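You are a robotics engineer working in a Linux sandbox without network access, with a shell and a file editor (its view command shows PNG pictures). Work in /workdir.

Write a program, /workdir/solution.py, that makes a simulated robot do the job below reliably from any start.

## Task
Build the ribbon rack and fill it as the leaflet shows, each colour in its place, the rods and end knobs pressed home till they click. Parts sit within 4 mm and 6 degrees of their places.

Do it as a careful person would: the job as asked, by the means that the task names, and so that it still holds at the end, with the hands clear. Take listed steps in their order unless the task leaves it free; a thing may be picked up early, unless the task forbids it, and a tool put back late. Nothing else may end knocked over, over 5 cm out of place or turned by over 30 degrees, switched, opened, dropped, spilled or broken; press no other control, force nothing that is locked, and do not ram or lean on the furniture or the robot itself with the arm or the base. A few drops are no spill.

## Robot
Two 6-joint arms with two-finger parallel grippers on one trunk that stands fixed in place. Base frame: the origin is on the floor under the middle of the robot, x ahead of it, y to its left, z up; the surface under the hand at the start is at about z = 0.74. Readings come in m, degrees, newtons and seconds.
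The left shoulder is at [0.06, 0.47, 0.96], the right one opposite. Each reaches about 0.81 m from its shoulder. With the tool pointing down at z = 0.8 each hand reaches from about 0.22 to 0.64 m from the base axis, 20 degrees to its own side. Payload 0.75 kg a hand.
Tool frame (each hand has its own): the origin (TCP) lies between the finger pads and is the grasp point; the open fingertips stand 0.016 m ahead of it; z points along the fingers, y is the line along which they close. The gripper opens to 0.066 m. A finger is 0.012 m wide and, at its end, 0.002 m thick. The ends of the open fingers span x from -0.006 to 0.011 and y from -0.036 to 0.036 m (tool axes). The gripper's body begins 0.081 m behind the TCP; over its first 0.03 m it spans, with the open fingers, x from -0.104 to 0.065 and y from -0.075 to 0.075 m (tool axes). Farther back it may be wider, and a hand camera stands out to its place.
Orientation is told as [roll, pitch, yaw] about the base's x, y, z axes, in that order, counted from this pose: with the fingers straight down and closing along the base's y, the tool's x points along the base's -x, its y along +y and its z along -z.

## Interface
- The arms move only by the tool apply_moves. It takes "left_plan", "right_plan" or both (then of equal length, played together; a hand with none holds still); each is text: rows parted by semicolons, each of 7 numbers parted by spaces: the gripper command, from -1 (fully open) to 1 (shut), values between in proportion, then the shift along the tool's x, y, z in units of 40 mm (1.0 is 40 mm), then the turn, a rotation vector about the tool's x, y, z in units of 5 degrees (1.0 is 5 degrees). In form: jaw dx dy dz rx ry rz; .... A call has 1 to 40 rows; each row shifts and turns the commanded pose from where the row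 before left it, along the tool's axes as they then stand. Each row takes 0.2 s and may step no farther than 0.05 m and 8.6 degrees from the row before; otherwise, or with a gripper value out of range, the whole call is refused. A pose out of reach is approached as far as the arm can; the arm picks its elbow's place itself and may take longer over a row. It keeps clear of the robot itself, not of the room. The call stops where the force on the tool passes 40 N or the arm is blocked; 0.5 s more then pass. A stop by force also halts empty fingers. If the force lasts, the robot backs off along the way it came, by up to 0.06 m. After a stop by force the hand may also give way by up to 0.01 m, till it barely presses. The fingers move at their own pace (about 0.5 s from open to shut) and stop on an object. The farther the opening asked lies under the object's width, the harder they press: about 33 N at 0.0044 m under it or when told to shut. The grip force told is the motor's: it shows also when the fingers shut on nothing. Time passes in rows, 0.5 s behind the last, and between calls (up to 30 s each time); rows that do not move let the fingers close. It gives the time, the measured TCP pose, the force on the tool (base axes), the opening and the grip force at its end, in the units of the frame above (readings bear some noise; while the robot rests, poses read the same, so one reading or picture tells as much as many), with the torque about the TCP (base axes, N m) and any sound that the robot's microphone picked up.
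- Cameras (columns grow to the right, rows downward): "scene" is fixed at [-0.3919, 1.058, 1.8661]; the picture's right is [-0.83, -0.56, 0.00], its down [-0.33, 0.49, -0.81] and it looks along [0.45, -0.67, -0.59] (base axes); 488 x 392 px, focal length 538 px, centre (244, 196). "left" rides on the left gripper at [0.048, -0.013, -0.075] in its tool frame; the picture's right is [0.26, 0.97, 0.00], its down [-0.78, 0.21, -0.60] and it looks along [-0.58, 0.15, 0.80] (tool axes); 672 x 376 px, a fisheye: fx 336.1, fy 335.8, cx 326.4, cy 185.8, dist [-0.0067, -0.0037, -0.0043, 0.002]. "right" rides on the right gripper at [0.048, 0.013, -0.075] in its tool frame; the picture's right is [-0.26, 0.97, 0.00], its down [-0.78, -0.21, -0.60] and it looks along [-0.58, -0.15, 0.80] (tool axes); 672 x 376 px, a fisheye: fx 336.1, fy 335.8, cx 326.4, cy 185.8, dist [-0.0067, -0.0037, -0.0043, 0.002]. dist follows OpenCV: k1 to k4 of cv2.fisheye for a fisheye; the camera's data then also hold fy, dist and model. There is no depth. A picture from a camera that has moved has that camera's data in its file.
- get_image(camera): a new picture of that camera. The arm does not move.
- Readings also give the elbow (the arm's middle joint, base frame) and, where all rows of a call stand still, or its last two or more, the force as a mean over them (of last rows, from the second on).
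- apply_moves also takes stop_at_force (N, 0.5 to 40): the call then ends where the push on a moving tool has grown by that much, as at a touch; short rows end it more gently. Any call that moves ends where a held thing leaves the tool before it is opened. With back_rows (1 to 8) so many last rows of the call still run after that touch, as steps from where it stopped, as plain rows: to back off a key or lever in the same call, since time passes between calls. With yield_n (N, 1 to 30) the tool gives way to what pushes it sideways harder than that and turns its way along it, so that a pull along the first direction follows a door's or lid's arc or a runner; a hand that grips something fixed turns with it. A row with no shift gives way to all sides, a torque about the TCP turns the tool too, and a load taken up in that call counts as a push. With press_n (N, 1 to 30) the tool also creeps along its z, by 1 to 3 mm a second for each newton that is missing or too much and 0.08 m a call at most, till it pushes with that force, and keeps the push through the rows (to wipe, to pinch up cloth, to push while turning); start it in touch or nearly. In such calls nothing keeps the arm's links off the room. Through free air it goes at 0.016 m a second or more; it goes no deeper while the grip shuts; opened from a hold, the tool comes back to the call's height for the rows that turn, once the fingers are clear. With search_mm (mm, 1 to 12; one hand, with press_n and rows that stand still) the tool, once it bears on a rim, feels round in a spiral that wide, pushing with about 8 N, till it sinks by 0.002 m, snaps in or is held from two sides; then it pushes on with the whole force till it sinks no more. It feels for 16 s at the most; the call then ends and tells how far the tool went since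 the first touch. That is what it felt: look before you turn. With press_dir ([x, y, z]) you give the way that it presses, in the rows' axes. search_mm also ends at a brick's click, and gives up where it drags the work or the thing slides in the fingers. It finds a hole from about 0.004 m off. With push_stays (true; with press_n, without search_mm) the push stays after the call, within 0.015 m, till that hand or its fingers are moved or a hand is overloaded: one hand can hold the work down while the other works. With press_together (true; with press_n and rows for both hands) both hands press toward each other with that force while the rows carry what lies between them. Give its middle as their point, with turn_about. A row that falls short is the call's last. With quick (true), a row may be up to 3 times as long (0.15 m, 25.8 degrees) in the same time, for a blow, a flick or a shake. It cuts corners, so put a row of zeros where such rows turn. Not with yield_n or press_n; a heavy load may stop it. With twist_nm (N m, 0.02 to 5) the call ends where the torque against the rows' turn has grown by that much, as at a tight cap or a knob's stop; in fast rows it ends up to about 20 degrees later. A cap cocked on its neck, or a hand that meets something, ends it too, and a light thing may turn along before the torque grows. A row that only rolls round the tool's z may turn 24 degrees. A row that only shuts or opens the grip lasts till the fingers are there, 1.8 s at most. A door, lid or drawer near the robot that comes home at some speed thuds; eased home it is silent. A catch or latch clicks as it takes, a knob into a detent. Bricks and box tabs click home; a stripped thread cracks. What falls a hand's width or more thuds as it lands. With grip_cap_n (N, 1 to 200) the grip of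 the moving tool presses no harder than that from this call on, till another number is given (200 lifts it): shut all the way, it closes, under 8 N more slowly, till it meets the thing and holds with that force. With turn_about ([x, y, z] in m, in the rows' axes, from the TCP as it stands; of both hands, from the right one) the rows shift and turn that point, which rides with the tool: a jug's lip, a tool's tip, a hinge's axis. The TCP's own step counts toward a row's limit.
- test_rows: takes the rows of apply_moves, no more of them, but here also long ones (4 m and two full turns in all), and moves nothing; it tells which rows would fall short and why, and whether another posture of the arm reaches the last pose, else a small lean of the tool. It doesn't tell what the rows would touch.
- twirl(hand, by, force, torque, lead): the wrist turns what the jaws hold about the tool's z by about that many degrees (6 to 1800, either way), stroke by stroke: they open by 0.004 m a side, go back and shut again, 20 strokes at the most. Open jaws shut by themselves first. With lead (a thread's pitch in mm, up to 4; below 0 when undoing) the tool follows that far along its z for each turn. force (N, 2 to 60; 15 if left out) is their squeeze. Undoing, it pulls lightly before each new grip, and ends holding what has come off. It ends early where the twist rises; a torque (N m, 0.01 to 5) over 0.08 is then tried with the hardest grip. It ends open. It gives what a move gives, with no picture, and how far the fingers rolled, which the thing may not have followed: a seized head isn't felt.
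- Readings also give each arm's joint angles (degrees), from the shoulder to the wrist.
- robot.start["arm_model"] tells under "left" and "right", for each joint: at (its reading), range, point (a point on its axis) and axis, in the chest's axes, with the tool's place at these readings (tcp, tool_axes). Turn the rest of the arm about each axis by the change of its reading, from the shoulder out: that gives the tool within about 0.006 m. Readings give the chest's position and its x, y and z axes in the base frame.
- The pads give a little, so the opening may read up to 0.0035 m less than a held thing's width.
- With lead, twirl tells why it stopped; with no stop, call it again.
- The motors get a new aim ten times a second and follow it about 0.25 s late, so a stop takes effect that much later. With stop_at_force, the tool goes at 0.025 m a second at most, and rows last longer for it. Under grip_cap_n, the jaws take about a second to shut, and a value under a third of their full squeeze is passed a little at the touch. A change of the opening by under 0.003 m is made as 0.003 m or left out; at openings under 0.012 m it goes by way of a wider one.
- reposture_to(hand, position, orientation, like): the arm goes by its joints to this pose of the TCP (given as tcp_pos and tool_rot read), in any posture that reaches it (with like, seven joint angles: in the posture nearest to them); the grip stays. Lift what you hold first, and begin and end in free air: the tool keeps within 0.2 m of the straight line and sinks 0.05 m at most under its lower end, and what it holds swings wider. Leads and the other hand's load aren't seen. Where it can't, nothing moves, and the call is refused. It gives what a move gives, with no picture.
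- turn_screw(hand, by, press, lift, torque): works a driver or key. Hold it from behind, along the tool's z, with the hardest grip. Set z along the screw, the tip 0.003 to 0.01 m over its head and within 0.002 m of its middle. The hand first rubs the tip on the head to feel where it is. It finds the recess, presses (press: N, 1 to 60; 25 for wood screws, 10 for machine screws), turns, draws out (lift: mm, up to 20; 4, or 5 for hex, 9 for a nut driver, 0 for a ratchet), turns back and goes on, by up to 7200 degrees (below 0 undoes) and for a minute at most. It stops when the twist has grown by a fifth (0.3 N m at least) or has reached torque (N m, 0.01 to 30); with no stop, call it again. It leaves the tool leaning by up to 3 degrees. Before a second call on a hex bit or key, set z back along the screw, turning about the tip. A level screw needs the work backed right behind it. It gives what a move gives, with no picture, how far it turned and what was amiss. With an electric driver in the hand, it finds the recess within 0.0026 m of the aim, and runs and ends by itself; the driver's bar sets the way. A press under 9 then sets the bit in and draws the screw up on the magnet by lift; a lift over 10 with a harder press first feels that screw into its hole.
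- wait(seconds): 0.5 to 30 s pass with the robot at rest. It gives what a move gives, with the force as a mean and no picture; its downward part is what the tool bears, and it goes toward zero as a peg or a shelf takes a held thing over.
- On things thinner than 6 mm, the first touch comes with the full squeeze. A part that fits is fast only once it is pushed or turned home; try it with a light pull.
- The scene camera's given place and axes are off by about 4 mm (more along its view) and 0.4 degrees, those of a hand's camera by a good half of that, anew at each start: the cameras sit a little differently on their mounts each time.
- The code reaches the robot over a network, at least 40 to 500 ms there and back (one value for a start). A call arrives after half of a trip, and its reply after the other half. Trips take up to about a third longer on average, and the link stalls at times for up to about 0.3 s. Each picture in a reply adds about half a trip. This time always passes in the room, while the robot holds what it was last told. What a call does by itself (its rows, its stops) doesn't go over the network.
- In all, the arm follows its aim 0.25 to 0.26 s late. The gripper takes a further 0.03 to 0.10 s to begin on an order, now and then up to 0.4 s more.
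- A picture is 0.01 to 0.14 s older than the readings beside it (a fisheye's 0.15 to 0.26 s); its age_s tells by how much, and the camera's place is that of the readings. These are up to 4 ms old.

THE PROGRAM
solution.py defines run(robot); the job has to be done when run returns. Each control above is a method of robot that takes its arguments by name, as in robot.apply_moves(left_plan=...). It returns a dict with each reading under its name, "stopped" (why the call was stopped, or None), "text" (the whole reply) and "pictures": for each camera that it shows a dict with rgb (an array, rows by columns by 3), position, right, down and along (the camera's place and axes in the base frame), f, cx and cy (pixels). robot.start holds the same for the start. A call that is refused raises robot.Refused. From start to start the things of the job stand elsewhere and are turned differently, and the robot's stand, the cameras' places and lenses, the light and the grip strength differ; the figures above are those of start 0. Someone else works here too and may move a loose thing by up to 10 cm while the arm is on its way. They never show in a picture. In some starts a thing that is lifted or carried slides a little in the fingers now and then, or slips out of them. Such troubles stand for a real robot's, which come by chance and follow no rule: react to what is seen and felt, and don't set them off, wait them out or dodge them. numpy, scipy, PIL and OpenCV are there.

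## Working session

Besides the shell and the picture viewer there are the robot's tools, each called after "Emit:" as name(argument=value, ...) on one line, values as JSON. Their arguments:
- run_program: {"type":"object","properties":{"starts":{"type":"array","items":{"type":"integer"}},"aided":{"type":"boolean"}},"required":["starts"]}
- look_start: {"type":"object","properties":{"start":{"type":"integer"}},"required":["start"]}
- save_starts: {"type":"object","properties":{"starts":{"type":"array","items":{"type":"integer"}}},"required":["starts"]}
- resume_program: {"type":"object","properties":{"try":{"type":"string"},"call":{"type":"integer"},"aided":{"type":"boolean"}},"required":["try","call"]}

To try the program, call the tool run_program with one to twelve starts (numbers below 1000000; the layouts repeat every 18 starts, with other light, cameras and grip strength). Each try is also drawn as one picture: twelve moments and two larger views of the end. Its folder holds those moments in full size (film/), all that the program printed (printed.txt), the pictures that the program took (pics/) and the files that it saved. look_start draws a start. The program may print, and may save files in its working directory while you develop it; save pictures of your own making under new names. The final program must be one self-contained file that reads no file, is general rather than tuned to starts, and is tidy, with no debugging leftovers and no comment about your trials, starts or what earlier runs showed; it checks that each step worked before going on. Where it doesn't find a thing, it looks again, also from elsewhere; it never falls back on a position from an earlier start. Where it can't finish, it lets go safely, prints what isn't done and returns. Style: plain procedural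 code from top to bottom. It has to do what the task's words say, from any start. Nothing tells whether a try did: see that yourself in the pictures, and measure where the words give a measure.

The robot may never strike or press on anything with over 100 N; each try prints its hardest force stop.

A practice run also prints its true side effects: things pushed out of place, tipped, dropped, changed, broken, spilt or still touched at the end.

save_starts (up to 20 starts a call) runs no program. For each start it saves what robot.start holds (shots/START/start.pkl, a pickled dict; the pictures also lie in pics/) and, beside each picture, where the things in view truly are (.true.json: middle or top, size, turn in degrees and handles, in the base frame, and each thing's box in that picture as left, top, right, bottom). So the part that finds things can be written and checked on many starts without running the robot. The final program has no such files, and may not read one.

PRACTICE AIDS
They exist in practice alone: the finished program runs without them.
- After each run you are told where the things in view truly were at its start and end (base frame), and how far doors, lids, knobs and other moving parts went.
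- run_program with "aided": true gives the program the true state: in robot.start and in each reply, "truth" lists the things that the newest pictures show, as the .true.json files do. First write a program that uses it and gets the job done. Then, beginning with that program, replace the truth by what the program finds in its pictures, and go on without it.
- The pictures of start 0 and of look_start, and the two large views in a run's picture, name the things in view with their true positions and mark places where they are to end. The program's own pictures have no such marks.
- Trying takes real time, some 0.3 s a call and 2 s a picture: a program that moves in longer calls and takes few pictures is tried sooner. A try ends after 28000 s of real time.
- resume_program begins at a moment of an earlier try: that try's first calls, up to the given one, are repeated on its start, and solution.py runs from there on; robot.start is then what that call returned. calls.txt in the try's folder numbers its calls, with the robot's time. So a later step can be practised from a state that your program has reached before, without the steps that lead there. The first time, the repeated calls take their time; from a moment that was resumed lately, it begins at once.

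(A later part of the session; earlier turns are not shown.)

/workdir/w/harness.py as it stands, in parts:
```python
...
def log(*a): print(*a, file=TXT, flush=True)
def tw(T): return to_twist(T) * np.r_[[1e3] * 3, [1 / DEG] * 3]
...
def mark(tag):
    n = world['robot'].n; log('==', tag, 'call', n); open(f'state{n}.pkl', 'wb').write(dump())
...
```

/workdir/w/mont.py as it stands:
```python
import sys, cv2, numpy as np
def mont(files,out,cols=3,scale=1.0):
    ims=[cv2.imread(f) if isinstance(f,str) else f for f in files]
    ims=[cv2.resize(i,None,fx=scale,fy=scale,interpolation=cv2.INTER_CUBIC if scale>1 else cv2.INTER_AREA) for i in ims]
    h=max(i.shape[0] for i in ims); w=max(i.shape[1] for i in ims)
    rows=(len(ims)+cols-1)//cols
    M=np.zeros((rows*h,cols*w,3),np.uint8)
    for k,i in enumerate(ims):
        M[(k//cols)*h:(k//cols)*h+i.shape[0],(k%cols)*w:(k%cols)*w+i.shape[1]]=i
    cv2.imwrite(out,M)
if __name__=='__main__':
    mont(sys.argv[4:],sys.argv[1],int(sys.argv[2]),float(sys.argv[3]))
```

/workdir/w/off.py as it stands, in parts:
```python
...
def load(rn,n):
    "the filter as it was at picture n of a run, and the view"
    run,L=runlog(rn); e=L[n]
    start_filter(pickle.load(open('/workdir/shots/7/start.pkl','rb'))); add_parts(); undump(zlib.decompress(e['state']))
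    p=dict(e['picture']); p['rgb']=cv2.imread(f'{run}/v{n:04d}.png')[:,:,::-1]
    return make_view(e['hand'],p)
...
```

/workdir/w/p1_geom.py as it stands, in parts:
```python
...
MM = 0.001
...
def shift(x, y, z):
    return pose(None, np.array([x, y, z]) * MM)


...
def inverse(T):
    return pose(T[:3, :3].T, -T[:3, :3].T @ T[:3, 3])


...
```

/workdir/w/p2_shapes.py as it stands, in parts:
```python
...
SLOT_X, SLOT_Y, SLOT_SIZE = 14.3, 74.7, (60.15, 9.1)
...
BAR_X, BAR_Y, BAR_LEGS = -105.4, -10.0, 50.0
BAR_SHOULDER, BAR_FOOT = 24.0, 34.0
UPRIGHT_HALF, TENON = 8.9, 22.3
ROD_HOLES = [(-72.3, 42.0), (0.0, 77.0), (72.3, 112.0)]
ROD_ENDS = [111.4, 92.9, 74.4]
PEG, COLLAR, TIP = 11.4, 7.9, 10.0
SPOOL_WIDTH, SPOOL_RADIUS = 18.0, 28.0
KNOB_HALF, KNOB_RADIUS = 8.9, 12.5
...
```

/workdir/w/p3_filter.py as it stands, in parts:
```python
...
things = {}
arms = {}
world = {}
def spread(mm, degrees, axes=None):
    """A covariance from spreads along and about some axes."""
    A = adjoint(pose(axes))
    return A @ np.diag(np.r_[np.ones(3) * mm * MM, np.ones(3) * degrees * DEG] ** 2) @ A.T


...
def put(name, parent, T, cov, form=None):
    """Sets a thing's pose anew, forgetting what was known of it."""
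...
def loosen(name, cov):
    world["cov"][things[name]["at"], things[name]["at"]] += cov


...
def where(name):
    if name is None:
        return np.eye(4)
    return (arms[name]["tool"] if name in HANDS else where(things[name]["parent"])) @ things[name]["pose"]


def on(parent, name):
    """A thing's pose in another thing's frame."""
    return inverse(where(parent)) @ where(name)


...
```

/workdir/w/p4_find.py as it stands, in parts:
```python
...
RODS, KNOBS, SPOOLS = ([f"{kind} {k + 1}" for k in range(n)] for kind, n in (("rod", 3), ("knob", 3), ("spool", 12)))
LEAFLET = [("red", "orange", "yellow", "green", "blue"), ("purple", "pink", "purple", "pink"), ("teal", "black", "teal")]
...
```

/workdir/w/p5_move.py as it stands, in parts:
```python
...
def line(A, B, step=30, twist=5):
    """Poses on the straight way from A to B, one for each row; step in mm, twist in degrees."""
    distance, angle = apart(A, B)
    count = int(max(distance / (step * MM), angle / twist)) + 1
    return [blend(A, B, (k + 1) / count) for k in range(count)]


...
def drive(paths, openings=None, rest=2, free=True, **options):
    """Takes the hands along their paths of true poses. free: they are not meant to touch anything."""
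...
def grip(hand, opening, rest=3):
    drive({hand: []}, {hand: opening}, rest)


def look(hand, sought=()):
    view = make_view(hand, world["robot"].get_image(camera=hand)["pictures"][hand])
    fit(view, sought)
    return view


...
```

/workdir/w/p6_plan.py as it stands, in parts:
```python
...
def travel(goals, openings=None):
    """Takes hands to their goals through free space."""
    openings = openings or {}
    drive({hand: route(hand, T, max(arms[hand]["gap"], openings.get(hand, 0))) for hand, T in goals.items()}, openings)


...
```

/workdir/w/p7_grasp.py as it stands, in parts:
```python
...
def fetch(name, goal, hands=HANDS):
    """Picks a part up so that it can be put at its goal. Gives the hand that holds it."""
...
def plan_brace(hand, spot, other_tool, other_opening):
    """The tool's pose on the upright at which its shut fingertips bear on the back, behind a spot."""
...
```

```bash
cd /workdir/w; cat harness.py build.py; for f in x1 x5 x6 x7 x8; do echo "#### $f"; cat $f.py; done; cat sh.py off.py
```

```text
# ---------------------------------------------------------------- dev harness
import pickle, time, traceback, base64, zlib
np.set_printoptions(precision=2, suppress=True, linewidth=200)
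LOG, TXT = [], open('log.txt', 'w')
def log(*a): print(*a, file=TXT, flush=True)
def tw(T): return to_twist(T) * np.r_[[1e3] * 3, [1 / DEG] * 3]
def wtw(A, B):
    "B relative to A, in room axes"
    return np.r_[(B[:3, 3] - A[:3, 3]) * 1e3, rotation_vector(B[:3, :3] @ A[:3, :3].T) / DEG]
def sup(view): return ' '.join(f"{n.replace('finger','f').replace('spool ','s').replace(' ','').replace('left','').replace('right','')}:{c}/{s:.2f}" for n,m in view['marks'].items() for c,s in [support(m)] if 'finger' not in n or s<0.85)
def dump():
    return pickle.dumps(({n: {k: v for k, v in t.items() if k != 'shape'} | {'colour': t['shape'] and t['shape']['colour']} for n, t in things.items()}, arms, {k: v for k, v in world.items() if k not in ('robot', 'reply')}))
def undump(b):
    T, A, W = pickle.loads(b)
    for n, t in T.items():
        c = t.pop('colour'); things[n].update(t)
        if c: things[n]['shape']['colour'] = c
    for h in A: arms[h].update(A[h])
    world.update(W)
class Rec:
    def __init__(s, robot): s.robot = robot; s.start = robot.start; s.Refused = robot.Refused; s.n = CALL0; s.p = 0
    def __getattr__(s, name):
        def f(**kw):
            r = getattr(s.robot, name)(**kw); s.n += 1
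            if name == 'get_image':
                p = dict(r['pictures'][kw['camera']]); cv2.imwrite(f'v{s.n:04d}.png', p.pop('rgb')[:, :, ::-1])
                LOG.append(dict(n=s.n, name=name, hand=kw['camera'], picture=p, truth=r.get('truth')))
            else:
                LOG.append(dict(n=s.n, name=name, kw=kw, reply={k: v for k, v in r.items() if k != 'pictures'}, aim={h: arms[h]['aim'] for h in HANDS}, ways={h: arms[h]['ways'] for h in HANDS}))
                snd = [l for l in r['text'].split('\n') if 'sound' in l.lower() or 'hear' in l.lower()]
                if snd or r['stopped']: log('  #%d' % s.n, 'STOP' if r['stopped'] else '', r['stopped'] or '', *snd)
            return r
        return f
CALL0 = 0
_make_view, _fit, _drive = make_view, fit, drive
def make_view(hand, picture):
    v = _make_view(hand, picture); v['log'] = LOG[-1]; v['log']['state'] = zlib.compress(dump(), 1) if KEEP else None; return v
KEEP = True
def fit(view, sought=()):
    _fit(view, sought); view['log']['marks'] = view['marks']; log('  #%d' % view['log']['n'], view['hand'][0], 'see', sup(view))
def drive(paths, *a, **k):
    _drive(paths, *a, **k); r = world['reply']
    for h, p in paths.items():
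        log('  #%d' % world['robot'].n, h[0], 't%.0f' % r['clock'], 'n%d' % len(p), 'at', (where(h)[:3, 3] * 1e3).round(0), 'err', wtw(p[-1], where(h)).round(1) if p else '', 'F', r[h + '_wrist_force'], 'gap %.1f' % (r[h + '_finger_gap'] * 1e3), 'g', r[h + '_grip_force'])
def mark(tag):
    n = world['robot'].n; log('==', tag, 'call', n); open(f'state{n}.pkl', 'wb').write(dump())
def run(robot):
    t = time.time(); robot = Rec(robot)
    try:
        start_arms(robot); add_parts()
        if STATE: undump(zlib.decompress(base64.b64decode(STATE))); take_reply(robot.start)
        main()
    except Exception:
        log(traceback.format_exc()); print(traceback.format_exc()[-600:])
    finally:
        mark('end'); pickle.dump(LOG, open('log.pkl', 'wb')); print('calls', robot.n, 'real %.0f' % (time.time() - t))
"""build.py EXP [RUN CALL]: dev build of solution.py"""
import sys,glob,base64,zlib
s=''.join(open(f).read() for f in sorted(glob.glob('/workdir/w/p[1-9]_*.py')))+open('/workdir/w/harness.py').read()
st='None'
if len(sys.argv)>2:
    run=glob.glob(f'/workdir/runs/{sys.argv[2]}*')[0]
    st=repr(base64.b64encode(zlib.compress(open(f'{run}/state{sys.argv[3]}.pkl','rb').read())))+f'\nCALL0 = {sys.argv[3]}'
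s+=f'STATE = {st}\n'+open(f'/workdir/w/{sys.argv[1]}.py').read()
compile(s,'s','exec'); open('/workdir/solution.py','w').write(s)
#### x1
def servo(hand, goal, n=4, tol=0.5, step=10, see=True):
    for i in range(n):
        move(hand, goal(), step)
        if see: look(hand)
        e = wtw(goal(), where(hand)); log('   servo', i, e.round(1), 'slack', arms[hand]['slack'].T.ravel())
        if np.linalg.norm(e[:3]) < tol: break
def main():
    survey(); mark('survey')
    travel({'left': tool_pose([0.3, 0.3, 1.05], -30, 10)})
    h = 'right'
    def at(z, dx=0, dy=0): return where('base') @ shift(SLOT_X + dx, SLOT_Y + dy, z) @ tool_pose([0, 0, 0], 90, 5)
    log('ease', ease(h, at(0)), joints_for(h, at(0)))
    travel({h: at(90)}); look(h)
    servo(h, lambda: at(50), 4, 0.2)
    servo(h, lambda: at(30), 4, 0.2)
    servo(h, lambda: at(30, 2, 0), 3, 0.2)
    servo(h, lambda: at(30, 2, -2), 3, 0.2)
    servo(h, lambda: at(31, 0, -2), 3, 0.2)
    servo(h, lambda: at(22), 4, 0.3)
    mark('over')
    move(h, at(1), 5); look(h)
    mark('in')
    B, G = where('base'), on('base', h)
    for a in (-10, -20, -35, -50):
        hand_over('base', h)
        drive({h: [B @ pose(turn(Z, b)) @ G for b in np.linspace(heading(inverse(B) @ where('base')), a, 6)[1:]]}, free=False)
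        hand_over('base', None); loosen('base', spread([4, 4, 0], [0, 0, 3]))
        log('lag', joints_for(h, arms[h]['aim']) - joints_for(h, arms[h]['read']), world['reply'][h + '_wrist_torque'])
        look(h, ['base']); log('base', tw(inverse(B) @ where('base')))
    move(h, moved(where(h), Z * 0.1)); look(h)
#### x5
def info(tag, A, B): log('   ', tag, tw(inverse(A) @ B).round(1))
def main():
    survey(); mark('survey')
    h, o = 'left', 'right'
    G = shift(12, 0, 80) @ tool_pose([0, 0, 0], 0, 28)
    back = lambda d: where('upright') @ G @ shift(0, 0, -d)
    travel({h: back(110), o: gaze(apply(where('base'), [0.014, 0.075, 0.0]), 0.27, 75, 55)}, {h: 0.045}); look(h); look(o)
    move(h, back(65)); look(h)
    move(h, back(0), 15); look(h)
    take(h, 'upright', G, 0.018); look(h)
    arms[h]['weight'] = 2.5
    move(h, moved(where(h), Z * 0.04), 10); look(h); info('inhand', inverse(G), on(h, 'upright'))
    mark('held')
    goal = lambda z, x=0, y=0: where('base') @ shift(SLOT_X + x, SLOT_Y + y, z + TENON) @ on('upright', h)
    log('q', joints_for(h, goal(0)))
    travel({h: goal(40)}); look(h); look(o); info('at', where('base') @ shift(SLOT_X, SLOT_Y, TENON), where('upright'))
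    move(h, goal(15), 10); look(h); look(o); info('at', where('base') @ shift(SLOT_X, SLOT_Y, TENON), where('upright'))
    move(h, goal(5), 5); look(h); look(o); info('at', where('base') @ shift(SLOT_X, SLOT_Y, TENON), where('upright'))
    mark('over')
    for z in (-4, -12, -24):
        move(h, goal(z), 4, free=False); look(o); info('at', where('base') @ shift(SLOT_X, SLOT_Y, TENON), where('upright'))
#### x6
def info(tag, A, B): log('   ', tag, tw(inverse(A) @ B).round(1))
def main():
    h, o = 'left', 'right'
    goal = lambda z, x=0, y=0, a=0: where('base') @ shift(SLOT_X + x, SLOT_Y + y, z + TENON) @ pose(turn(Z, a)) @ on('upright', h)
    at = lambda t: info(t, where('base') @ shift(SLOT_X, SLOT_Y, TENON), where('upright'))
    for x, y, a in ((0, 1.5, 0), (0, -3, 0), (3, 0, 0), (0, 0, 2), (0, 4.5, 0), (0, 0, 0)):
        log('try', x, y, a)
        move(h, goal(12, x, y, a), 5); move(h, goal(3, x, y, a), 4); look(o); at('before')
        move(h, goal(-9, x, y, a), 3, free=False); loosen('upright', spread(0.5, 0.5)); look(o); at('after'); log(where('base')[:3, 3] * 1e3)
        move(h, moved(where(h), Z * 0.012), 4)
    move(h, goal(3), 4); move(h, goal(-12), 4, free=False);  move(h, goal(-26), 4, free=False)
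    for k in range(4): move(h, goal(-32 - 6 * k), 4, free=False)
    move(h, goal(-20), 4, free=False); move(h, goal(-10), 4, free=False); look(o); at('pulled')
    move(h, goal(-26), 4, free=False)
    arms[h]['weight'] = 0
    hand_over('upright', 'base'); grip(h, 0.045); move(h, where(h) @ shift(0, 0, -80)); look(h); look(o); at('end')
#### x7
def info(tag, A, B): log('   ', tag, tw(inverse(A) @ B).round(1))
def main():
    for k in range(3): put(RODS[k], 'mat', shift(*ROD_HOMES[k]), spread([0.3, 0.7, 0.2], [0.2, 0, 0.3]))
    k = 0; name = RODS[k]; h, o = 'right', 'left'
    seat = shift(ROD_HOLES[k][0], -UPRIGHT_HALF, ROD_HOLES[k][1])
    t = time.time(); fetch(name, where('upright') @ seat, ['right']); mark('held')
    goal = lambda d: where('upright') @ seat @ shift(0, -d, 0) @ on(name, h)
    B = plan_brace(o, ROD_HOLES[k], goal(0), 0.012)
    brace = lambda d: where('upright') @ shift(0, d, 0) @ B
    travel({o: brace(30)}, {o: 0}); look(o)
    travel({h: goal(45)}); look(h, [name])
    drive({o: line(where(o), brace(5), 10), h: line(where(h), goal(PEG + 7), 10)}); look(o); look(h, [name])
    mark('before')
#### x8
def info(tag, A, B): log('   ', tag, tw(inverse(A) @ B).round(1))
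def main():
    k = 0; name = RODS[k]; h, o = 'right', 'left'
    seat = shift(ROD_HOLES[k][0], -UPRIGHT_HALF, ROD_HOLES[k][1])
    goal = lambda d: where('upright') @ seat @ shift(0, -d, 0) @ on(name, h)
    B = plan_brace(o, ROD_HOLES[k], goal(0), 0.012)
    brace = lambda d: where('upright') @ shift(0, d, 0) @ B
    at = lambda: info('rod', where('upright') @ seat, where(name))
    for d in (12, 7, 2):
        drive({o: line(where(o), brace(0.5), 4), h: line(where(h), goal(d), 3)}, free=False); at()
    look(o); look(h, [name]); at()
    axis = where('upright')[:3, 1]
    arms[o]['push_at'] = np.array([0.004, 0, 0.0157]); arms[h]['push_at'] = np.array([0.0025, 0, 0.009])
    for f in (4, 8, 12, 16, 20, 24, 28):
        arms[h]['push'], arms[o]['push'] = axis * f, -axis * f; log('push', f)
        drive({o: [brace(0)], h: [goal(0)]}, free=False); at()
        if 'click' in world['reply']['text']: log(world['reply']['text'][-300:], [k for k in world['reply'] if 'left' not in k and 'right' not in k]); break
    look(o); look(h, [name]); at()
    for f in (f / 2, 0):
        arms[h]['push'], arms[o]['push'] = axis * f, -axis * f
        drive({o: [brace(0)], h: [goal(0)]}, free=False); at()
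    hand_over(name, 'upright'); loosen('upright', spread(1, 1)); loosen('base', spread([2, 2, 0], [0, 0, 1]))
    grip(h, 0.03); drive({o: line(where(o), brace(30), 10), h: line(where(h), where(h) @ shift(0, 0, -50), 10)})
    look(o, ['upright']); look(h, [name]); at(); info('upright', where('base') @ shift(SLOT_X, SLOT_Y, 0), where('upright')); log(tw(where('base')))
"""sh.py RUN cols scale call.. : overlays of a run's pictures -> a.png"""
import sys,glob,pickle,cv2,numpy as np
from mont import mont
run=glob.glob(f'/workdir/runs/{sys.argv[1]}*')[0]; L={e['n']:e for e in pickle.load(open(run+'/log.pkl','rb'))}
sc=float(sys.argv[3]); ims=[]
for a in sys.argv[4:]:
    n=int(a.rstrip('p')); e=L[n]; im=cv2.resize(cv2.imread(f'{run}/v{n:04d}.png'),None,fx=sc,fy=sc,interpolation=cv2.INTER_CUBIC)
    if not a.endswith('p'):
      for m in e.get('marks',{}).values():
        for u0,u1,k,g in m: cv2.circle(im,(int((u0+.5)*sc*8-4),int((u1+.5)*sc*8-4)),8,((0,255,0) if k!=1 else (255,255,0)) if g else ((0,0,255) if k!=1 else (255,0,255)),-1,cv2.LINE_AA,3)
    if e['hand']!='scene': im=cv2.rotate(im,cv2.ROTATE_180)
    cv2.putText(im,f"{n} {e['hand']}",(5,18),0,0.6,(0,255,255),1); ims.append(im)
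mont(ims,'/workdir/w/a.png',int(sys.argv[2]),1)
import sys,pickle,time,os; os.environ['OPENBLAS_NUM_THREADS']='1'; sys.path.insert(0,'/workdir/w')
from mont import mont
import glob
exec(compile(''.join(open(f).read() for f in sorted(glob.glob('/workdir/w/p[1-9]_*.py'))),'core','exec'))
np.set_printoptions(precision=2,suppress=True,linewidth=170)
def overlay(view,sc=2,text=''):
    im=cv2.resize(np.clip(view['image'][:,:,::-1],0,255).astype(np.uint8),None,fx=sc,fy=sc,interpolation=cv2.INTER_CUBIC)
    for m in view['marks'].values():
        for u0,u1,k,g in m:
            cv2.circle(im,(int((u0+.5)*sc*8-4),int((u1+.5)*sc*8-4)),9,((0,255,0) if k!=1 else (255,255,0)) if g else ((0,0,255) if k!=1 else (255,0,255)),-1,cv2.LINE_AA,3)
    im=cv2.rotate(im,cv2.ROTATE_180); cv2.putText(im,text,(5,18),0,0.6,(0,255,255),1); return im
def sup(view): return ' '.join(f"{n.replace('finger','f').replace('spool ','s').replace(' ','')}:{c}/{s:.2f}" for n,m in view['marks'].items() for c,s in [support(m)])
class Geo:
    """collects edge residuals and solves for offsets of faces"""
    def __init__(s): s.rows=[]; s.cols={}
    def add(s,v,width=6):
        names=[n for n in v['marks'] if seen(v,n)]
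        if not names: return
        e=visible_edges(v,names); eye=v['hand']+' eye'
        off,sc=edge_candidates(v,e,names,np.full(len(e['kind']),float(width)))
        sl=edge_slopes(v,e,[on(eye,n) for n in names])[1][:,:3]*MM
        for i in range(len(sc)):
            n=names[e['thing'][i]]
            if 'finger' in n or sc[i,0]<0.3 or sc[i,1]>0.7*sc[i,0]: continue
            E=things[n]['shape']['edges']; p=e['local'][i]; d=np.linalg.norm(E[:,:3]-p,axis=1); k=d.argmin(); p=p/MM; kind=n.split()[0]; row={}
            def radial():
                if kind=='bar': c=np.array([0,np.sign(p[1])*50,p[2]])
                elif kind=='upright': c=min([np.array([x,p[1],z]) for x,z in ROD_HOLES],key=lambda c:np.linalg.norm(c-p))
                elif kind=='base': c=np.array([BAR_X,BAR_Y+np.sign(p[1]-BAR_Y)*BAR_LEGS,0])
                else: c=np.array([0,p[1],0])
                return c,unit(p-c),np.linalg.norm(p-c)
            if d[k]<1e-7: faces=[E[k,6:9],E[k,9:12]]
            else: faces=[None]
            for j,f in enumerate(faces):
                c,u,r=radial()
                if f is None or (j==1 and abs(abs(f@u)-1)<1e-4 and r<30 and (kind in('rod','knob','spool') or r<6)):
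                    row[kind,'r',round(r,1)]=sl[i]@u
                    if kind in('upright','base'):
                        for a in ((0,2) if kind=='upright' else (0,1)): row[kind,'hole%.0f,%.0f'%(c[0],c[1]),'xyz'[a]]=sl[i][a]
                else:
                    g=f*np.sign(f[abs(f).argmax()]); row[kind,str(g.round(1)+0),round(g@p,1)]=sl[i]@g
            s.rows.append((row,off[i,0]))
    def solve(s,only=None):
        keys=sorted({k for r,_ in s.rows for k in r},key=str); ix={k:i for i,k in enumerate(keys)}
        A=np.zeros((len(s.rows),len(keys))); b=np.array([o for _,o in s.rows])
        for i,(r,_) in enumerate(s.rows):
            for k,x in r.items(): A[i,ix[k]]=x
        x=np.zeros(len(keys))
        for c in (5,3,2,1,.6,.6):
            w=1/(1+((b-A@x)/c)**2)**2; H=A.T@(A*w[:,None])+np.eye(len(keys))*0.3; x=np.linalg.solve(H,A.T@(w*b))
        sd=np.sqrt(np.diag(np.linalg.inv(H))); last=None
        for k,d,e in zip(keys,x,sd):
            if e<0.6 and (not only or k[0] in only):
                if k[0]!=last: print('\n'+k[0],end=': '); last=k[0]
                print(k[1],k[2],'%+.2f'%d,end=' | ')
        print()
import zlib,types
def undump(b):
    T, A, W = pickle.loads(b)
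    for n, t in T.items():
        c = t.pop('colour'); things[n].update(t)
        if c and things[n]['shape']: things[n]['shape']['colour'] = c
    for h in A: arms[h].update(A[h])
    world.update(W)
_logs={}
def runlog(rn):
    run=glob.glob(f'/workdir/runs/{rn}*')[0]
    if run not in _logs: _logs[run]={e['n']:e for e in pickle.load(open(run+'/log.pkl','rb'))}
    return run,_logs[run]
def load(rn,n):
    "the filter as it was at picture n of a run, and the view"
    run,L=runlog(rn); e=L[n]
    start_filter(pickle.load(open('/workdir/shots/7/start.pkl','rb'))); add_parts(); undump(zlib.decompress(e['state']))
    p=dict(e['picture']); p['rgb']=cv2.imread(f'{run}/v{n:04d}.png')[:,:,::-1]
    return make_view(e['hand'],p)
def tw(T): return to_twist(T) * np.r_[[1e3] * 3, [1 / DEG] * 3]
```

```bash
cd /workdir; ls; ls runs; ls runs/015_start7 | head -30; cat runs/015_start7/printed.txt | tail -30; python3 w/lay.py; ls shots | head -50
```

```text
pics
runs
shots
solution.py
start0
w
002_start1
003_start0
004_start7
005_start13
005_start17
005_start2
005_start4
005_start6
005_start7
006_start7
007_start7
008_start7
009_start7
010_start4
010_start7
011_start7
012_start7
013_start7
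014_start7
015_start7
calls.txt
film
film.png
log.pkl
log.txt
pics
printed.txt
solution.py
state130.pkl
v0114.png
v0115.png
v0123.png
v0124.png
v0129.png
v0130.png
calls 130 real 22
0 base [0.453, -0.111] yaw -13.0 slotL/R 0.66 0.60 up [0.458, 0.303] -3.0 tray [ 0.444 -0.392] 12 -3.0 bar ([0.335, 0.163, 0.766], -132.0, 0)
1 base [0.507, -0.037] yaw -10.0 slotL/R 0.64 0.69 up [0.481, 0.385] -4.0 tray [ 0.478 -0.32 ] 12 -7.0 bar ([0.362, 0.272, 0.768], -94.0, 0)
2 base [0.438, -0.009] yaw -170.0 slotL/R 0.67 0.54 up [0.466, 0.37] 0.0 tray [ 0.445 -0.337] 12 8.0 bar ([0.314, 0.312, 0.753], 86.0, 108)
3 base [0.427, -0.083] yaw 66.0 slotL/R 0.59 0.53 up [0.451, 0.335] -1.0 tray [ 0.44  -0.403] 12 4.0 bar ([0.331, 0.253, 0.766], -55.0, 0)
4 base [0.475, -0.083] yaw -1.0 slotL/R 0.64 0.63 up [0.516, 0.37] 0.0 tray [ 0.484 -0.351] 12 -8.0 bar ([0.355, 0.213, 0.763], -75.0, 4)
5 base [0.389, -0.001] yaw -79.0 slotL/R 0.62 0.62 up [0.416, 0.42] 0.0 tray [ 0.419 -0.314] 12 3.0 bar ([0.261, 0.222, 0.763], 72.0, 3)
6 base [0.434, -0.023] yaw -13.0 slotL/R 0.59 0.66 up [0.448, 0.394] 3.0 tray [ 0.458 -0.312] 12 -2.0 bar ([0.316, 0.391, 0.763], -79.0, 3)
7 base [0.439, -0.089] yaw -2.0 slotL/R 0.63 0.60 up [0.447, 0.315] -3.0 tray [ 0.437 -0.414] 12 -1.0 bar ([0.329, 0.202, 0.768], -93.0, 0)
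8 base [0.461, -0.036] yaw 17.0 slotL/R 0.58 0.64 up [0.457, 0.393] -12.0 tray [ 0.452 -0.352] 12 5.0 bar ([0.303, 0.325, 0.763], 54.0, 109)
9 base [0.471, -0.061] yaw 2.0 slotL/R 0.62 0.64 up [0.467, 0.356] -2.0 tray [ 0.457 -0.34 ] 12 5.0 bar ([0.332, 0.169, 0.76], 118.0, 0)
10 base [0.477, -0.037] yaw 24.0 slotL/R 0.59 0.65 up [0.51, 0.387] 0.0 tray [ 0.483 -0.364] 12 -3.0 bar ([0.382, 0.332, 0.766], -95.0, 0)
11 base [0.464, -0.067] yaw -8.0 slotL/R 0.63 0.64 up [0.456, 0.379] 1.0 tray [ 0.474 -0.335] 12 0.0 bar ([0.329, 0.199, 0.763], -39.0, 4)
12 base [0.463, -0.024] yaw -172.0 slotL/R 0.70 0.54 up [0.417, 0.391] 1.0 tray [ 0.424 -0.318] 12 -1.0 bar ([0.308, 0.268, 0.768], -89.0, 0)
13 base [0.49, 0.012] yaw 24.0 slotL/R 0.56 0.69 up [0.52, 0.423] -3.0 tray [ 0.488 -0.301] 12 -2.0 bar ([0.403, 0.308, 0.768], -93.0, 0)
14 base [0.49, 0.028] yaw 6.0 slotL/R 0.57 0.72 up [0.453, 0.46] 4.0 tray [ 0.428 -0.258] 12 -2.0 bar ([0.341, 0.269, 0.764], 58.0, 5)
15 base [0.428, -0.127] yaw 1.0 slotL/R 0.65 0.57 up [0.434, 0.275] 11.0 tray [ 0.449 -0.43 ] 12 -8.0 bar ([0.33, 0.059, 0.76], 141.0, 0)
16 base [0.402, -0.153] yaw -174.0 slotL/R 0.78 0.41 up [0.405, 0.249] 3.0 tray [ 0.402 -0.456] 12 4.0 bar ([0.3, 0.123, 0.768], -87.0, 0)
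17 base [0.392, -0.192] yaw -86.0 slotL/R 0.79 0.49 up [0.402, 0.241] -3.0 tray [ 0.4   -0.504] 12 -4.0 bar ([0.283, 0.128, 0.768], -93.0, 0)
0
1
10
11
12
13
14
15
16
17
2
3
4
5
6
7
8
9
```

View /workdir/start0/pics/000_scene.png

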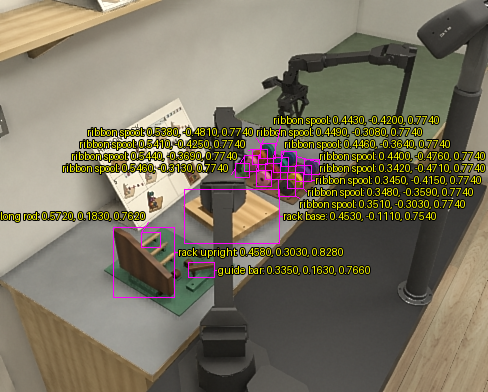

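View /workdir/runs/015_start7/film.png

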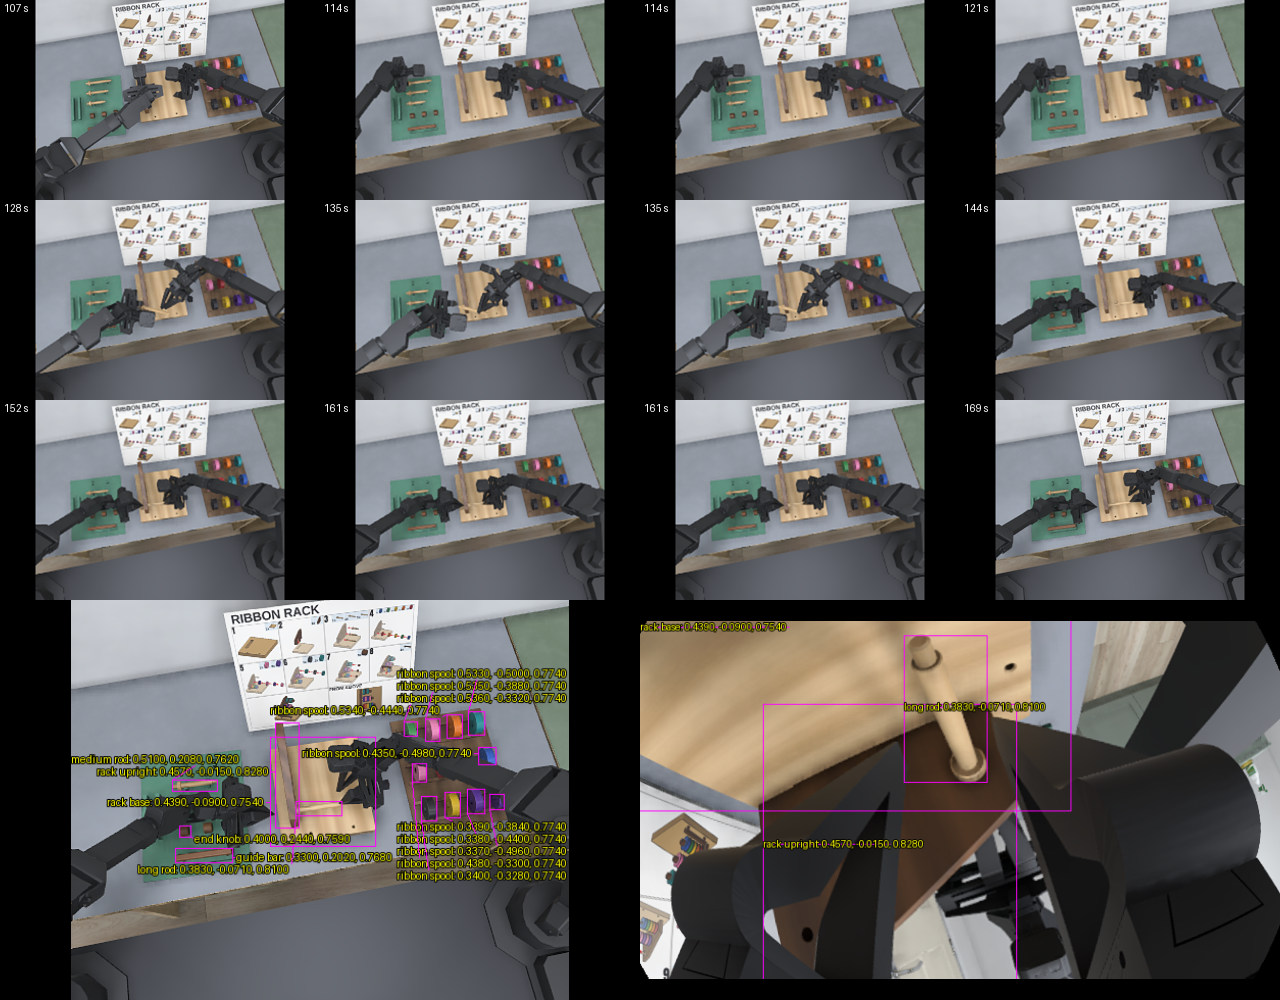

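```bash
cd /workdir; cat runs/015_start7/log.txt | cut -c1-220; cat runs/014_start7/log.txt | cut -c1-220; python3 - <<'E'
import json,glob
f=sorted(glob.glob('/workdir/shots/7/**/*true.json',recursive=True)); print(f)
for x in f[:3]:
    d=json.load(open(x))
    for t in (d if isinstance(d,list) else d.get('things',d)):
        if 'spool' not in str(t)[:60]: print(t)
    print()
E
```

```text
brace 0.9463737862582874 [-72.3   22.56  49.86  94.15  94.15 -49.01] [  42.08   40.22   96.24   88.85   38.87 -122.84]
  #111 l t148 n2 at [384.   8. 817.] err [-0.8 -0.3 -1.6 -0.   0.1 -0.2] F [-4.6, 4.3, 2.5] gap 0.0 g 23.3
  #111 r t148 n2 at [ 383. -112.  819.] err [ 0.8  0.4  0.2 -0.2  0.   0.1] F [-4.2, -2.9, 1.3] gap 10.4 g 33.0
    rod [  0.7 -11.6  -0.1  -0.2   0.    0.1]
  #112 l t150 n1 at [385.   9. 818.] err [ 0.   0.6 -0.4  0.3  0.1  0.2] F [4.2, -3.7, -3.4] gap 0.0 g 23.7
  #112 r t150 n2 at [ 383. -106.  819.] err [ 0.6  1.   0.4  0.1  0.1 -0.1] F [-2.6, -3.3, 1.4] gap 10.4 g 32.6
    rod [ 0.7 -5.9  0.4  0.1  0.1 -0.1]
  #113 l t151 n1 at [385.   8. 819.] err [ 0.3 -0.4 -0.  -0.  -0.1  0.2] F [-3.5, 3.1, 3.3] gap 0.0 g 22.9
  #113 r t151 n2 at [ 383. -103.  819.] err [ 0.2 -0.5 -0.1  0.1 -0.3 -0.1] F [-4.2, -4.8, 2.2] gap 10.4 g 33.5
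    rod [ 0.4 -2.5  0.   0.1 -0.3 -0.1]
  #114 l see f-1:69/0.03 f1:77/0.49 base:126/0.97 up:86/0.99
  #115 r see base:54/0.96 up:13/1.00 rod1:56/0.88
    rod [ 0.7 -1.5 -0.3  0.  -0.2 -0.2]
push 4
  #116 l t153 n1 at [385.   8. 818.] err [ 0.2  0.1 -1.1  0.   0.1  0.3] F [-4.1, 8.7, 1.2] gap 0.0 g 23.9
  #116 r t153 n1 at [ 384. -102.  819.] err [ 1.1 -1.3  0.4 -0.2 -0.   0.2] F [-4.5, -13.2, 2.4] gap 10.4 g 32.8
    rod [ 1.  -1.3  0.2 -0.2 -0.   0.2]
push 8
  #117   heard: snap
  #117 l t154 n1 at [386.   7. 819.] err [ 0.7 -0.5 -0.2  0.1  0.1  0.1] F [0.4, 9.9, -3.6] gap 0.0 g 23.4
  #117 r t154 n1 at [ 384. -101.  819.] err [ 0.8 -0.9  0.4 -0.3  0.2  0. ] F [0.2, -12.9, 2.2] gap 10.4 g 32.9
    rod [ 0.8 -0.9  0.1 -0.3  0.2  0. ]
push 12
  #118 l t156 n1 at [386.   7. 819.] err [ 0.7 -0.6  0.2  0.1 -0.1  0. ] F [1.8, 10.6, -3.4] gap 0.0 g 23.8
  #118 r t156 n1 at [ 384. -101.  819.] err [ 0.9 -0.9  0.3 -0.2  0.1  0. ] F [-0.5, -16.1, 3.0] gap 10.4 g 33.2
    rod [ 0.8 -0.9  0.1 -0.2  0.1  0. ]
push 16
  #119 l t157 n1 at [386.   7. 819.] err [ 0.6 -0.8  0.6  0.  -0.1 -0. ] F [4.5, 13.8, -3.5] gap 0.0 g 23.8
  #119 r t157 n1 at [ 384. -101.  819.] err [ 1.  -0.8  0.2 -0.2 -0.  -0. ] F [0.4, -20.1, 2.9] gap 10.4 g 32.7
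    rod [ 1.  -0.8 -0.1 -0.2 -0.  -0. ]
push 20
  #120 l t158 n1 at [386.   6. 820.] err [ 1.2 -1.1  1.3 -0.2 -0.2  0.1] F [2.2, 20.0, -0.9] gap 0.0 g 23.3
  #120 r t158 n1 at [ 384. -101.  818.] err [ 1.2 -0.4 -0.5 -0.2 -0.3  0. ] F [1.0, -20.9, 1.6] gap 10.4 g 32.8
    rod [ 1.2 -0.4 -0.8 -0.2 -0.3  0. ]
push 24
  #121 l t159 n1 at [386.   7. 820.] err [ 0.7 -0.9  1.   0.  -0.2  0.1] F [2.6, 23.2, 0.0] gap 0.0 g 23.3
  #121 r t159 n1 at [383. -99. 820.] err [-0.   0.8  0.8  0.1  0.   0. ] F [2.1, -21.9, -0.3] gap 10.4 g 32.4
    rod [-0.1  0.8  1.   0.1  0.   0. ]
push 28
  #122 l t161 n1 at [386.   6. 820.] err [ 0.8 -1.5  1.6 -0.3 -0.   0.1] F [-2.2, 27.2, 2.2] gap 0.0 g 23.9
  #122 r t161 n1 at [383. -99. 820.] err [ 0.2  1.6  0.8  0.1 -0.1  0. ] F [-1.3, -23.5, 0.1] gap 10.4 g 32.7
    rod [ 0.1  1.6  0.9  0.1 -0.1  0. ]
  #123 l see f-1:69/0.03 f1:77/0.49 base:120/0.96 up:80/0.99
  #124 r see base:63/0.95 up:13/1.00 rod1:52/0.63
    rod [ 0.3  2.6  0.7  0.1 -0.2 -0.1]
  #125 l t163 n1 at [387.   7. 820.] err [ 1.5 -0.9  1.  -0.2 -0.1  0.1] F [0.0, 15.1, -1.2] gap 0.0 g 23.7
  #125 r t163 n1 at [383. -98. 820.] err [ 0.3  2.2  0.7  0.2 -0.1 -0.1] F [2.1, -10.4, -0.7] gap 10.4 g 32.9
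    rod [ 0.4  2.2  1.   0.2 -0.1 -0.1]
  #126 l t164 n1 at [385.   8. 820.] err [ 0.1  0.1  0.7  0.1 -0.1 -0. ] F [4.8, -3.8, -3.3] gap 0.0 g 23.1
  #126 r t164 n1 at [383. -99. 820.] err [ 0.   1.8  0.9  0.3 -0.1 -0.1] F [4.1, 5.2, 0.2] gap 10.4 g 32.7
    rod [ 0.1  1.8  1.3  0.3 -0.1 -0.1]
  #127 r t166 n0 at [382. -99. 820.] err  F [-2.8, -2.5, -0.6] gap 30.3 g 0.0
  #128 l t168 n3 at [386.  37. 820.] err [-0.4 -0.6  0.8  0.2  0.1 -0.1] F [4.4, -4.3, -4.1] gap 0.0 g 23.0
  #128 r t168 n6 at [ 387. -129.  859.] err [-1.5 -0.7 -1.3 -0.   0.3  0.2] F [5.3, 3.1, -2.1] gap 30.3 g 0.0
  #129 l see f-1:69/0.03 base:143/0.99 up:77/0.97
  #130 r see base:97/0.99 up:60/0.98 rod1:86/0.76
    rod [ 0.2  1.6  1.2  0.3 -0.1 -0.1]
    upright [ 0.9  0.3  0.9  0.6 -0.1  0.1]
[439.03 -92.55 768.01  -0.02  -0.03  -1.8 ]
== end call 130
step left rod 1 merit 0.78 G [ -1.39  -6.5    7.88 122.05 122.05  10.68] q [ 26.55  47.47  73.06  -5.2   50.42 -63.26]
  #85 l t114 n19 at [550. 236. 835.] err [ 1.5 -0.8  1.6  0.1 -0.  -0.3] F [1.3, -1.0, 2.5] gap 37.7 g 0.0
  #86 l see mat:76/0.97 base:27/0.89 up:17/1.00 rod1:119/0.87 rod2:60/0.78 rod3:60/0.75 knob1:16/0.50
  #87 l t116 n3 at [555. 236. 793.] err [-0.2 -0.4 -0.5  0.3  0.3 -0.1] F [-7.4, 2.3, 1.4] gap 37.7 g 0.1
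  #88 l see mat:102/0.96 base:17/0.94 rod1:140/0.87 rod2:36/0.53 rod3:41/0.80
  #89 l t118 n3 at [562. 234. 773.] err [ 2.5 -1.7  2.5 -0.4 -0.7 -0.1] F [-2.3, -0.2, 2.0] gap 37.7 g 0.1
  #90 l t120 n0 at [562. 234. 772.] err  F [-5.9, 4.1, 2.1] gap 20.4 g 33.0
  #91 l t121 n3 at [561. 235. 806.] err [-0.6  0.5 -0.8  0.1  0.2  0.1] F [-1.9, 1.1, -4.0] gap 20.4 g 33.0
  #92 l see mat:71/0.46 base:6/0.67 rod1:127/0.87 rod2:62/0.73 rod3:65/0.82 knob2:10/0.40
step right rod 1 merit 0.98 G [  8.81 -77.51   0.    49.01 -94.15 -94.15] q [ 36.73  16.29  98.58  68.49  73.77 -14.44]
  #93 l t125 n12 at [ 324.   -2. 1003.] err [-0.   0.2  2.9 -0.   0.  -0. ] F [3.4, -5.5, 0.5] gap 20.4 g 33.3
  #93 r t125 n11 at [ 331. -117. 1045.] err [-0.2  0.7 -1.4 -0.2 -0.1  0.2] F [1.1, 0.9, -1.7] gap 28.9 g 0.1
  #94 l see tray:32/0.94 base:63/1.00 rod1:127/0.88 s2:5/1.00 s3:3/0.67 s5:7/1.00 s8:6/1.00 s9:30/0.93 s10:11/0.91
  #95 r see mat:62/1.00 base:59/1.00 up:12/1.00 rod1:78/0.92 rod2:21/0.95 rod3:21/0.95 knob1:10/1.00
  #96 r t128 n3 at [ 309.  -84. 1028.] err [-0.9 -0.6 -1.  -0.4  0.2  0.3] F [0.8, 0.0, 2.6] gap 28.9 g 0.1
  #97 r see mat:52/1.00 base:40/0.90 rod1:96/0.88 rod2:21/0.90 rod3:21/0.95 knob1:12/1.00
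  #98 r t130 n3 at [ 300.  -67. 1018.] err [-0.1 -0.3 -1.4 -0.1  0.2  0.1] F [2.9, -0.1, 1.1] gap 28.9 g 0.0
  #99 r t132 n0 at [ 299.  -66. 1018.] err  F [-0.6, -0.6, 3.5] gap 10.4 g 32.9
  #100 l t133 n0 at [ 321.   -2. 1002.] err  F [3.9, -6.9, 1.1] gap 34.4 g 0.0
  #101 l t135 n4 at [ 308.   24. 1045.] err [ 0.7  0.9  1.9 -0.1 -0.2  0.2] F [3.8, -4.8, 1.1] gap 34.4 g 0.1
  #102 l see f-1:74/0.82 tray:45/0.98 base:56/0.95 rod1:118/0.81 s1:18/0.94 s2:6/0.83 s3:6/0.00 s4:7/0.86 s5:27/0.89 s6:18/0.89 s7:18/0.78 s8:16/0.94 s9:30/0.97 s10:18/1.00 s11:5/1.00
  #103 r see mat:31/1.00 base:31/0.97 rod1:66/0.88
== held call 103
brace 0.9457131668747958 [-72.3   22.56  49.86  94.15  94.15 -49.01] [  42.09   40.23   96.31   88.9    38.83 -123.14]
  #104 l t140 n14 at [387.  37. 819.] err [ 0.7 -0.9  0.4 -0.2 -0.2  0. ] F [-3.1, 3.0, 1.8] gap 0.0 g 22.7
  #105 l see f-1:69/0.06 f1:77/0.49 base:142/1.00 up:78/0.99
  #106 r t144 n13 at [ 381. -145.  818.] err [-0.1 -0.1 -1.2  0.2  0.1 -0.4] F [2.5, 0.4, 1.8] gap 10.4 g 33.2
  #107 r see base:61/0.95 up:16/1.00 rod1:56/0.88
  #108 l t146 n3 at [384.  13. 817.] err [-1.   0.4 -1.8 -0.1 -0.1 -0.3] F [-4.9, 4.8, 2.2] gap 0.0 g 23.1
  #108 r t146 n3 at [ 381. -118.  818.] err [-0.4  0.6 -0.9  0.   0.1 -0.2] F [-2.9, -3.4, 2.0] gap 10.4 g 32.7
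  #109 l see f-1:69/0.04 f1:77/0.49 base:135/0.99 up:84/0.99
  #110 r see base:55/0.98 up:15/1.00 rod1:56/0.89
== before call 110
== end call 110
['/workdir/shots/7/pics/000_left.true.json', '/workdir/shots/7/pics/000_right.true.json', '/workdir/shots/7/pics/000_scene.true.json']
{'name': 'rack base', 'centre': [0.439, -0.089, 0.754], 'size': [0.22, 0.24, 0.028], 'yaw': -92.0, 'tilt': 0, 'foot_top_z': [0.74, 0.768], 'box': [56, -87, 309, 185]}
{'name': 'rack upright', 'centre': [0.447, 0.315, 0.828], 'size': [0.2, 0.164, 0.018], 'yaw': -3.0, 'tilt': 90, 'foot_top_z': [0.746, 0.91], 'box': [477, 83, 579, 293]}
{'name': 'guide bar', 'centre': [0.329, 0.202, 0.768], 'size': [0.128, 0.014, 0.04], 'yaw': -93.0, 'tilt': 0, 'foot_top_z': [0.748, 0.788], 'box': [420, 12, 529, 77]}
{'name': 'long rod', 'centre': [0.56, 0.195, 0.762], 'size': [0.022, 0.022, 0.124], 'yaw': -3.0, 'tilt': 90, 'foot_top_z': [0.75, 0.774], 'box': [344, 192, 431, 222]}

{'name': 'rack base', 'centre': [0.439, -0.089, 0.754], 'size': [0.22, 0.24, 0.028], 'yaw': -92.0, 'tilt': 0, 'foot_top_z': [0.74, 0.768], 'box': [463, -99, 681, 139]}
{'name': 'rack upright', 'centre': [0.447, 0.315, 0.828], 'size': [0.2, 0.164, 0.018], 'yaw': -3.0, 'tilt': 90, 'foot_top_z': [0.746, 0.91]}
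{'name': 'guide bar', 'centre': [0.329, 0.202, 0.768], 'size': [0.128, 0.014, 0.04], 'yaw': -93.0, 'tilt': 0, 'foot_top_z': [0.748, 0.788]}
{'name': 'long rod', 'centre': [0.56, 0.195, 0.762], 'size': [0.022, 0.022, 0.124], 'yaw': -3.0, 'tilt': 90, 'foot_top_z': [0.75, 0.774], 'box': [684, 111, 696, 124]}

{'name': 'rack base', 'centre': [0.439, -0.089, 0.754], 'size': [0.22, 0.24, 0.028], 'yaw': -92.0, 'tilt': 0, 'foot_top_z': [0.74, 0.768], 'box': [194, 134, 298, 241]}
{'name': 'rack upright', 'centre': [0.447, 0.315, 0.828], 'size': [0.2, 0.164, 0.018], 'yaw': -3.0, 'tilt': 90, 'foot_top_z': [0.746, 0.91], 'box': [51, 150, 84, 241]}
{'name': 'guide bar', 'centre': [0.329, 0.202, 0.768], 'size': [0.128, 0.014, 0.04], 'yaw': -93.0, 'tilt': 0, 'foot_top_z': [0.748, 0.788], 'box': [102, 243, 159, 257]}
{'name': 'long rod', 'centre': [0.56, 0.195, 0.762], 'size': [0.022, 0.022, 0.124], 'yaw': -3.0, 'tilt': 90, 'foot_top_z': [0.75, 0.774], 'box': [99, 156, 145, 168]}
```

```bash
cd /workdir/w; cat > p8_job.py <<'E'


# ---------------------------------------------------------------- putting parts in their places

places = {}      # for each part: what it goes on, its pose there, the way in and how many mm it goes in


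def list_places():
    places["upright"] = "base", shift(SLOT_X, SLOT_Y, 0.5), -Z, TENON
    places["bar"] = "base", shift(BAR_X, BAR_Y, BAR_SHOULDER), -Z, BAR_FOOT - BAR_SHOULDER
    spare = list(SPOOLS)
    for rod, knob, (x, z), end, colours in zip(RODS, KNOBS, ROD_HOLES, ROD_ENDS, LEAFLET):
        places[rod] = "upright", shift(x, -UPRIGHT_HALF, z), Y, PEG
        places[knob] = rod, shift(0, TIP - end - KNOB_HALF, 0), Y, TIP
        for k, colour in enumerate(colours):
            name = next(name for name in spare if things[name]["shape"]["colour"] == colour)
            spare.remove(name)
            face = COLLAR + 2 + SPOOL_WIDTH * k
            places[name] = rod, shift(0, -face - SPOOL_WIDTH / 2, 0), Y, end - face


def place_of(name, out=0, aside=(0, 0, 0)):
    """A part's place in the room, some mm out along its way in."""
    parent, seat, way, _ = places[name]
    return where(parent) @ seat @ shift(*(aside - way * out))


def short_by(name):
    """How many mm a part still has to go in."""
    return -on_place(name)[:3, 3] @ places[name][2] / MM


def on_place(name):
    return inverse(place_of(name)) @ where(name)


def aim_at(hand, name, out, aside=(0, 0, 0)):
    return place_of(name, out, aside) @ on(name, hand)


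def heard_snap():
    return any(word in line for line in world["reply"]["text"].split("\n") if line.startswith("heard")
               for word in ("snap", "click"))
E
cat > x9.py <<'E'
def at(name): log('   ', name, tw(on_place(name)).round(1))
def press(name, spot):
    h, o = 'right', 'left'; depth = places[name][3]
    fetch(name, place_of(name), [h]); mark('held')
    B = plan_brace(o, spot, aim_at(h, name, 0), arms[h]['gap'])
    brace = lambda d: where('upright') @ shift(0, d, 0) @ B
    travel({o: brace(30)}, {o: 0}); look(o)
    travel({h: aim_at(h, name, depth + 35)}); look(h, [name])
    drive({o: line(where(o), brace(5), 10), h: line(where(h), aim_at(h, name, depth + 7), 10)}); look(o); look(h, [name]); at(name)
    mark('before')
    drive({o: line(where(o), brace(0.5), 4), h: line(where(h), aim_at(h, name, 2), 3)}, free=False); at(name)
    axis = where('upright')[:3, 1]
    arms[o]['push_at'] = np.array([0.004, 0, 0.0157]); arms[h]['push_at'] = np.array([0.0025, 0, 0.009])
    for f in (4, 8, 12, 16, 20, 24, 28):
        arms[h]['push'], arms[o]['push'] = axis * f, -axis * f; log('push', f)
        drive({o: [brace(0)], h: [aim_at(h, name, 0)]}, free=False); at(name)
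        if heard_snap(): break
    arms[h]['push'], arms[o]['push'] = axis * 0, -axis * 0
    drive({o: [brace(0)], h: [aim_at(h, name, 0)]}, free=False); at(name)
    put(name, places[name][0], places[name][1], spread(0.4, 0.4)); loosen('upright', spread(1, 1)); loosen('base', spread([2, 2, 0], [0, 0, 1]))
    grip(h, arms[h]['gap'] + 0.014); drive({o: line(where(o), brace(30), 10), h: line(where(h), where(h) @ shift(0, 0, -50), 10)})
    look(o, ['upright']); look(h, [name]); at(name); at('upright'); log(tw(where('base')))
    mark('done ' + name)
def main():
    list_places(); log([things[n]['shape']['colour'] for n in SPOOLS])
    put('rod 1', 'upright', places['rod 1'][1], spread(0.4, 0.4))
    loosen('mat', spread([2, 2, 0], [0, 0, 0.5]))
    for k in (1, 2):
        press(RODS[k], ROD_HOLES[k]); loosen('mat', spread([2, 2, 0], [0, 0, 0.5]))
E
python3 build.py x9 015 130
```

```text
(no output)
```

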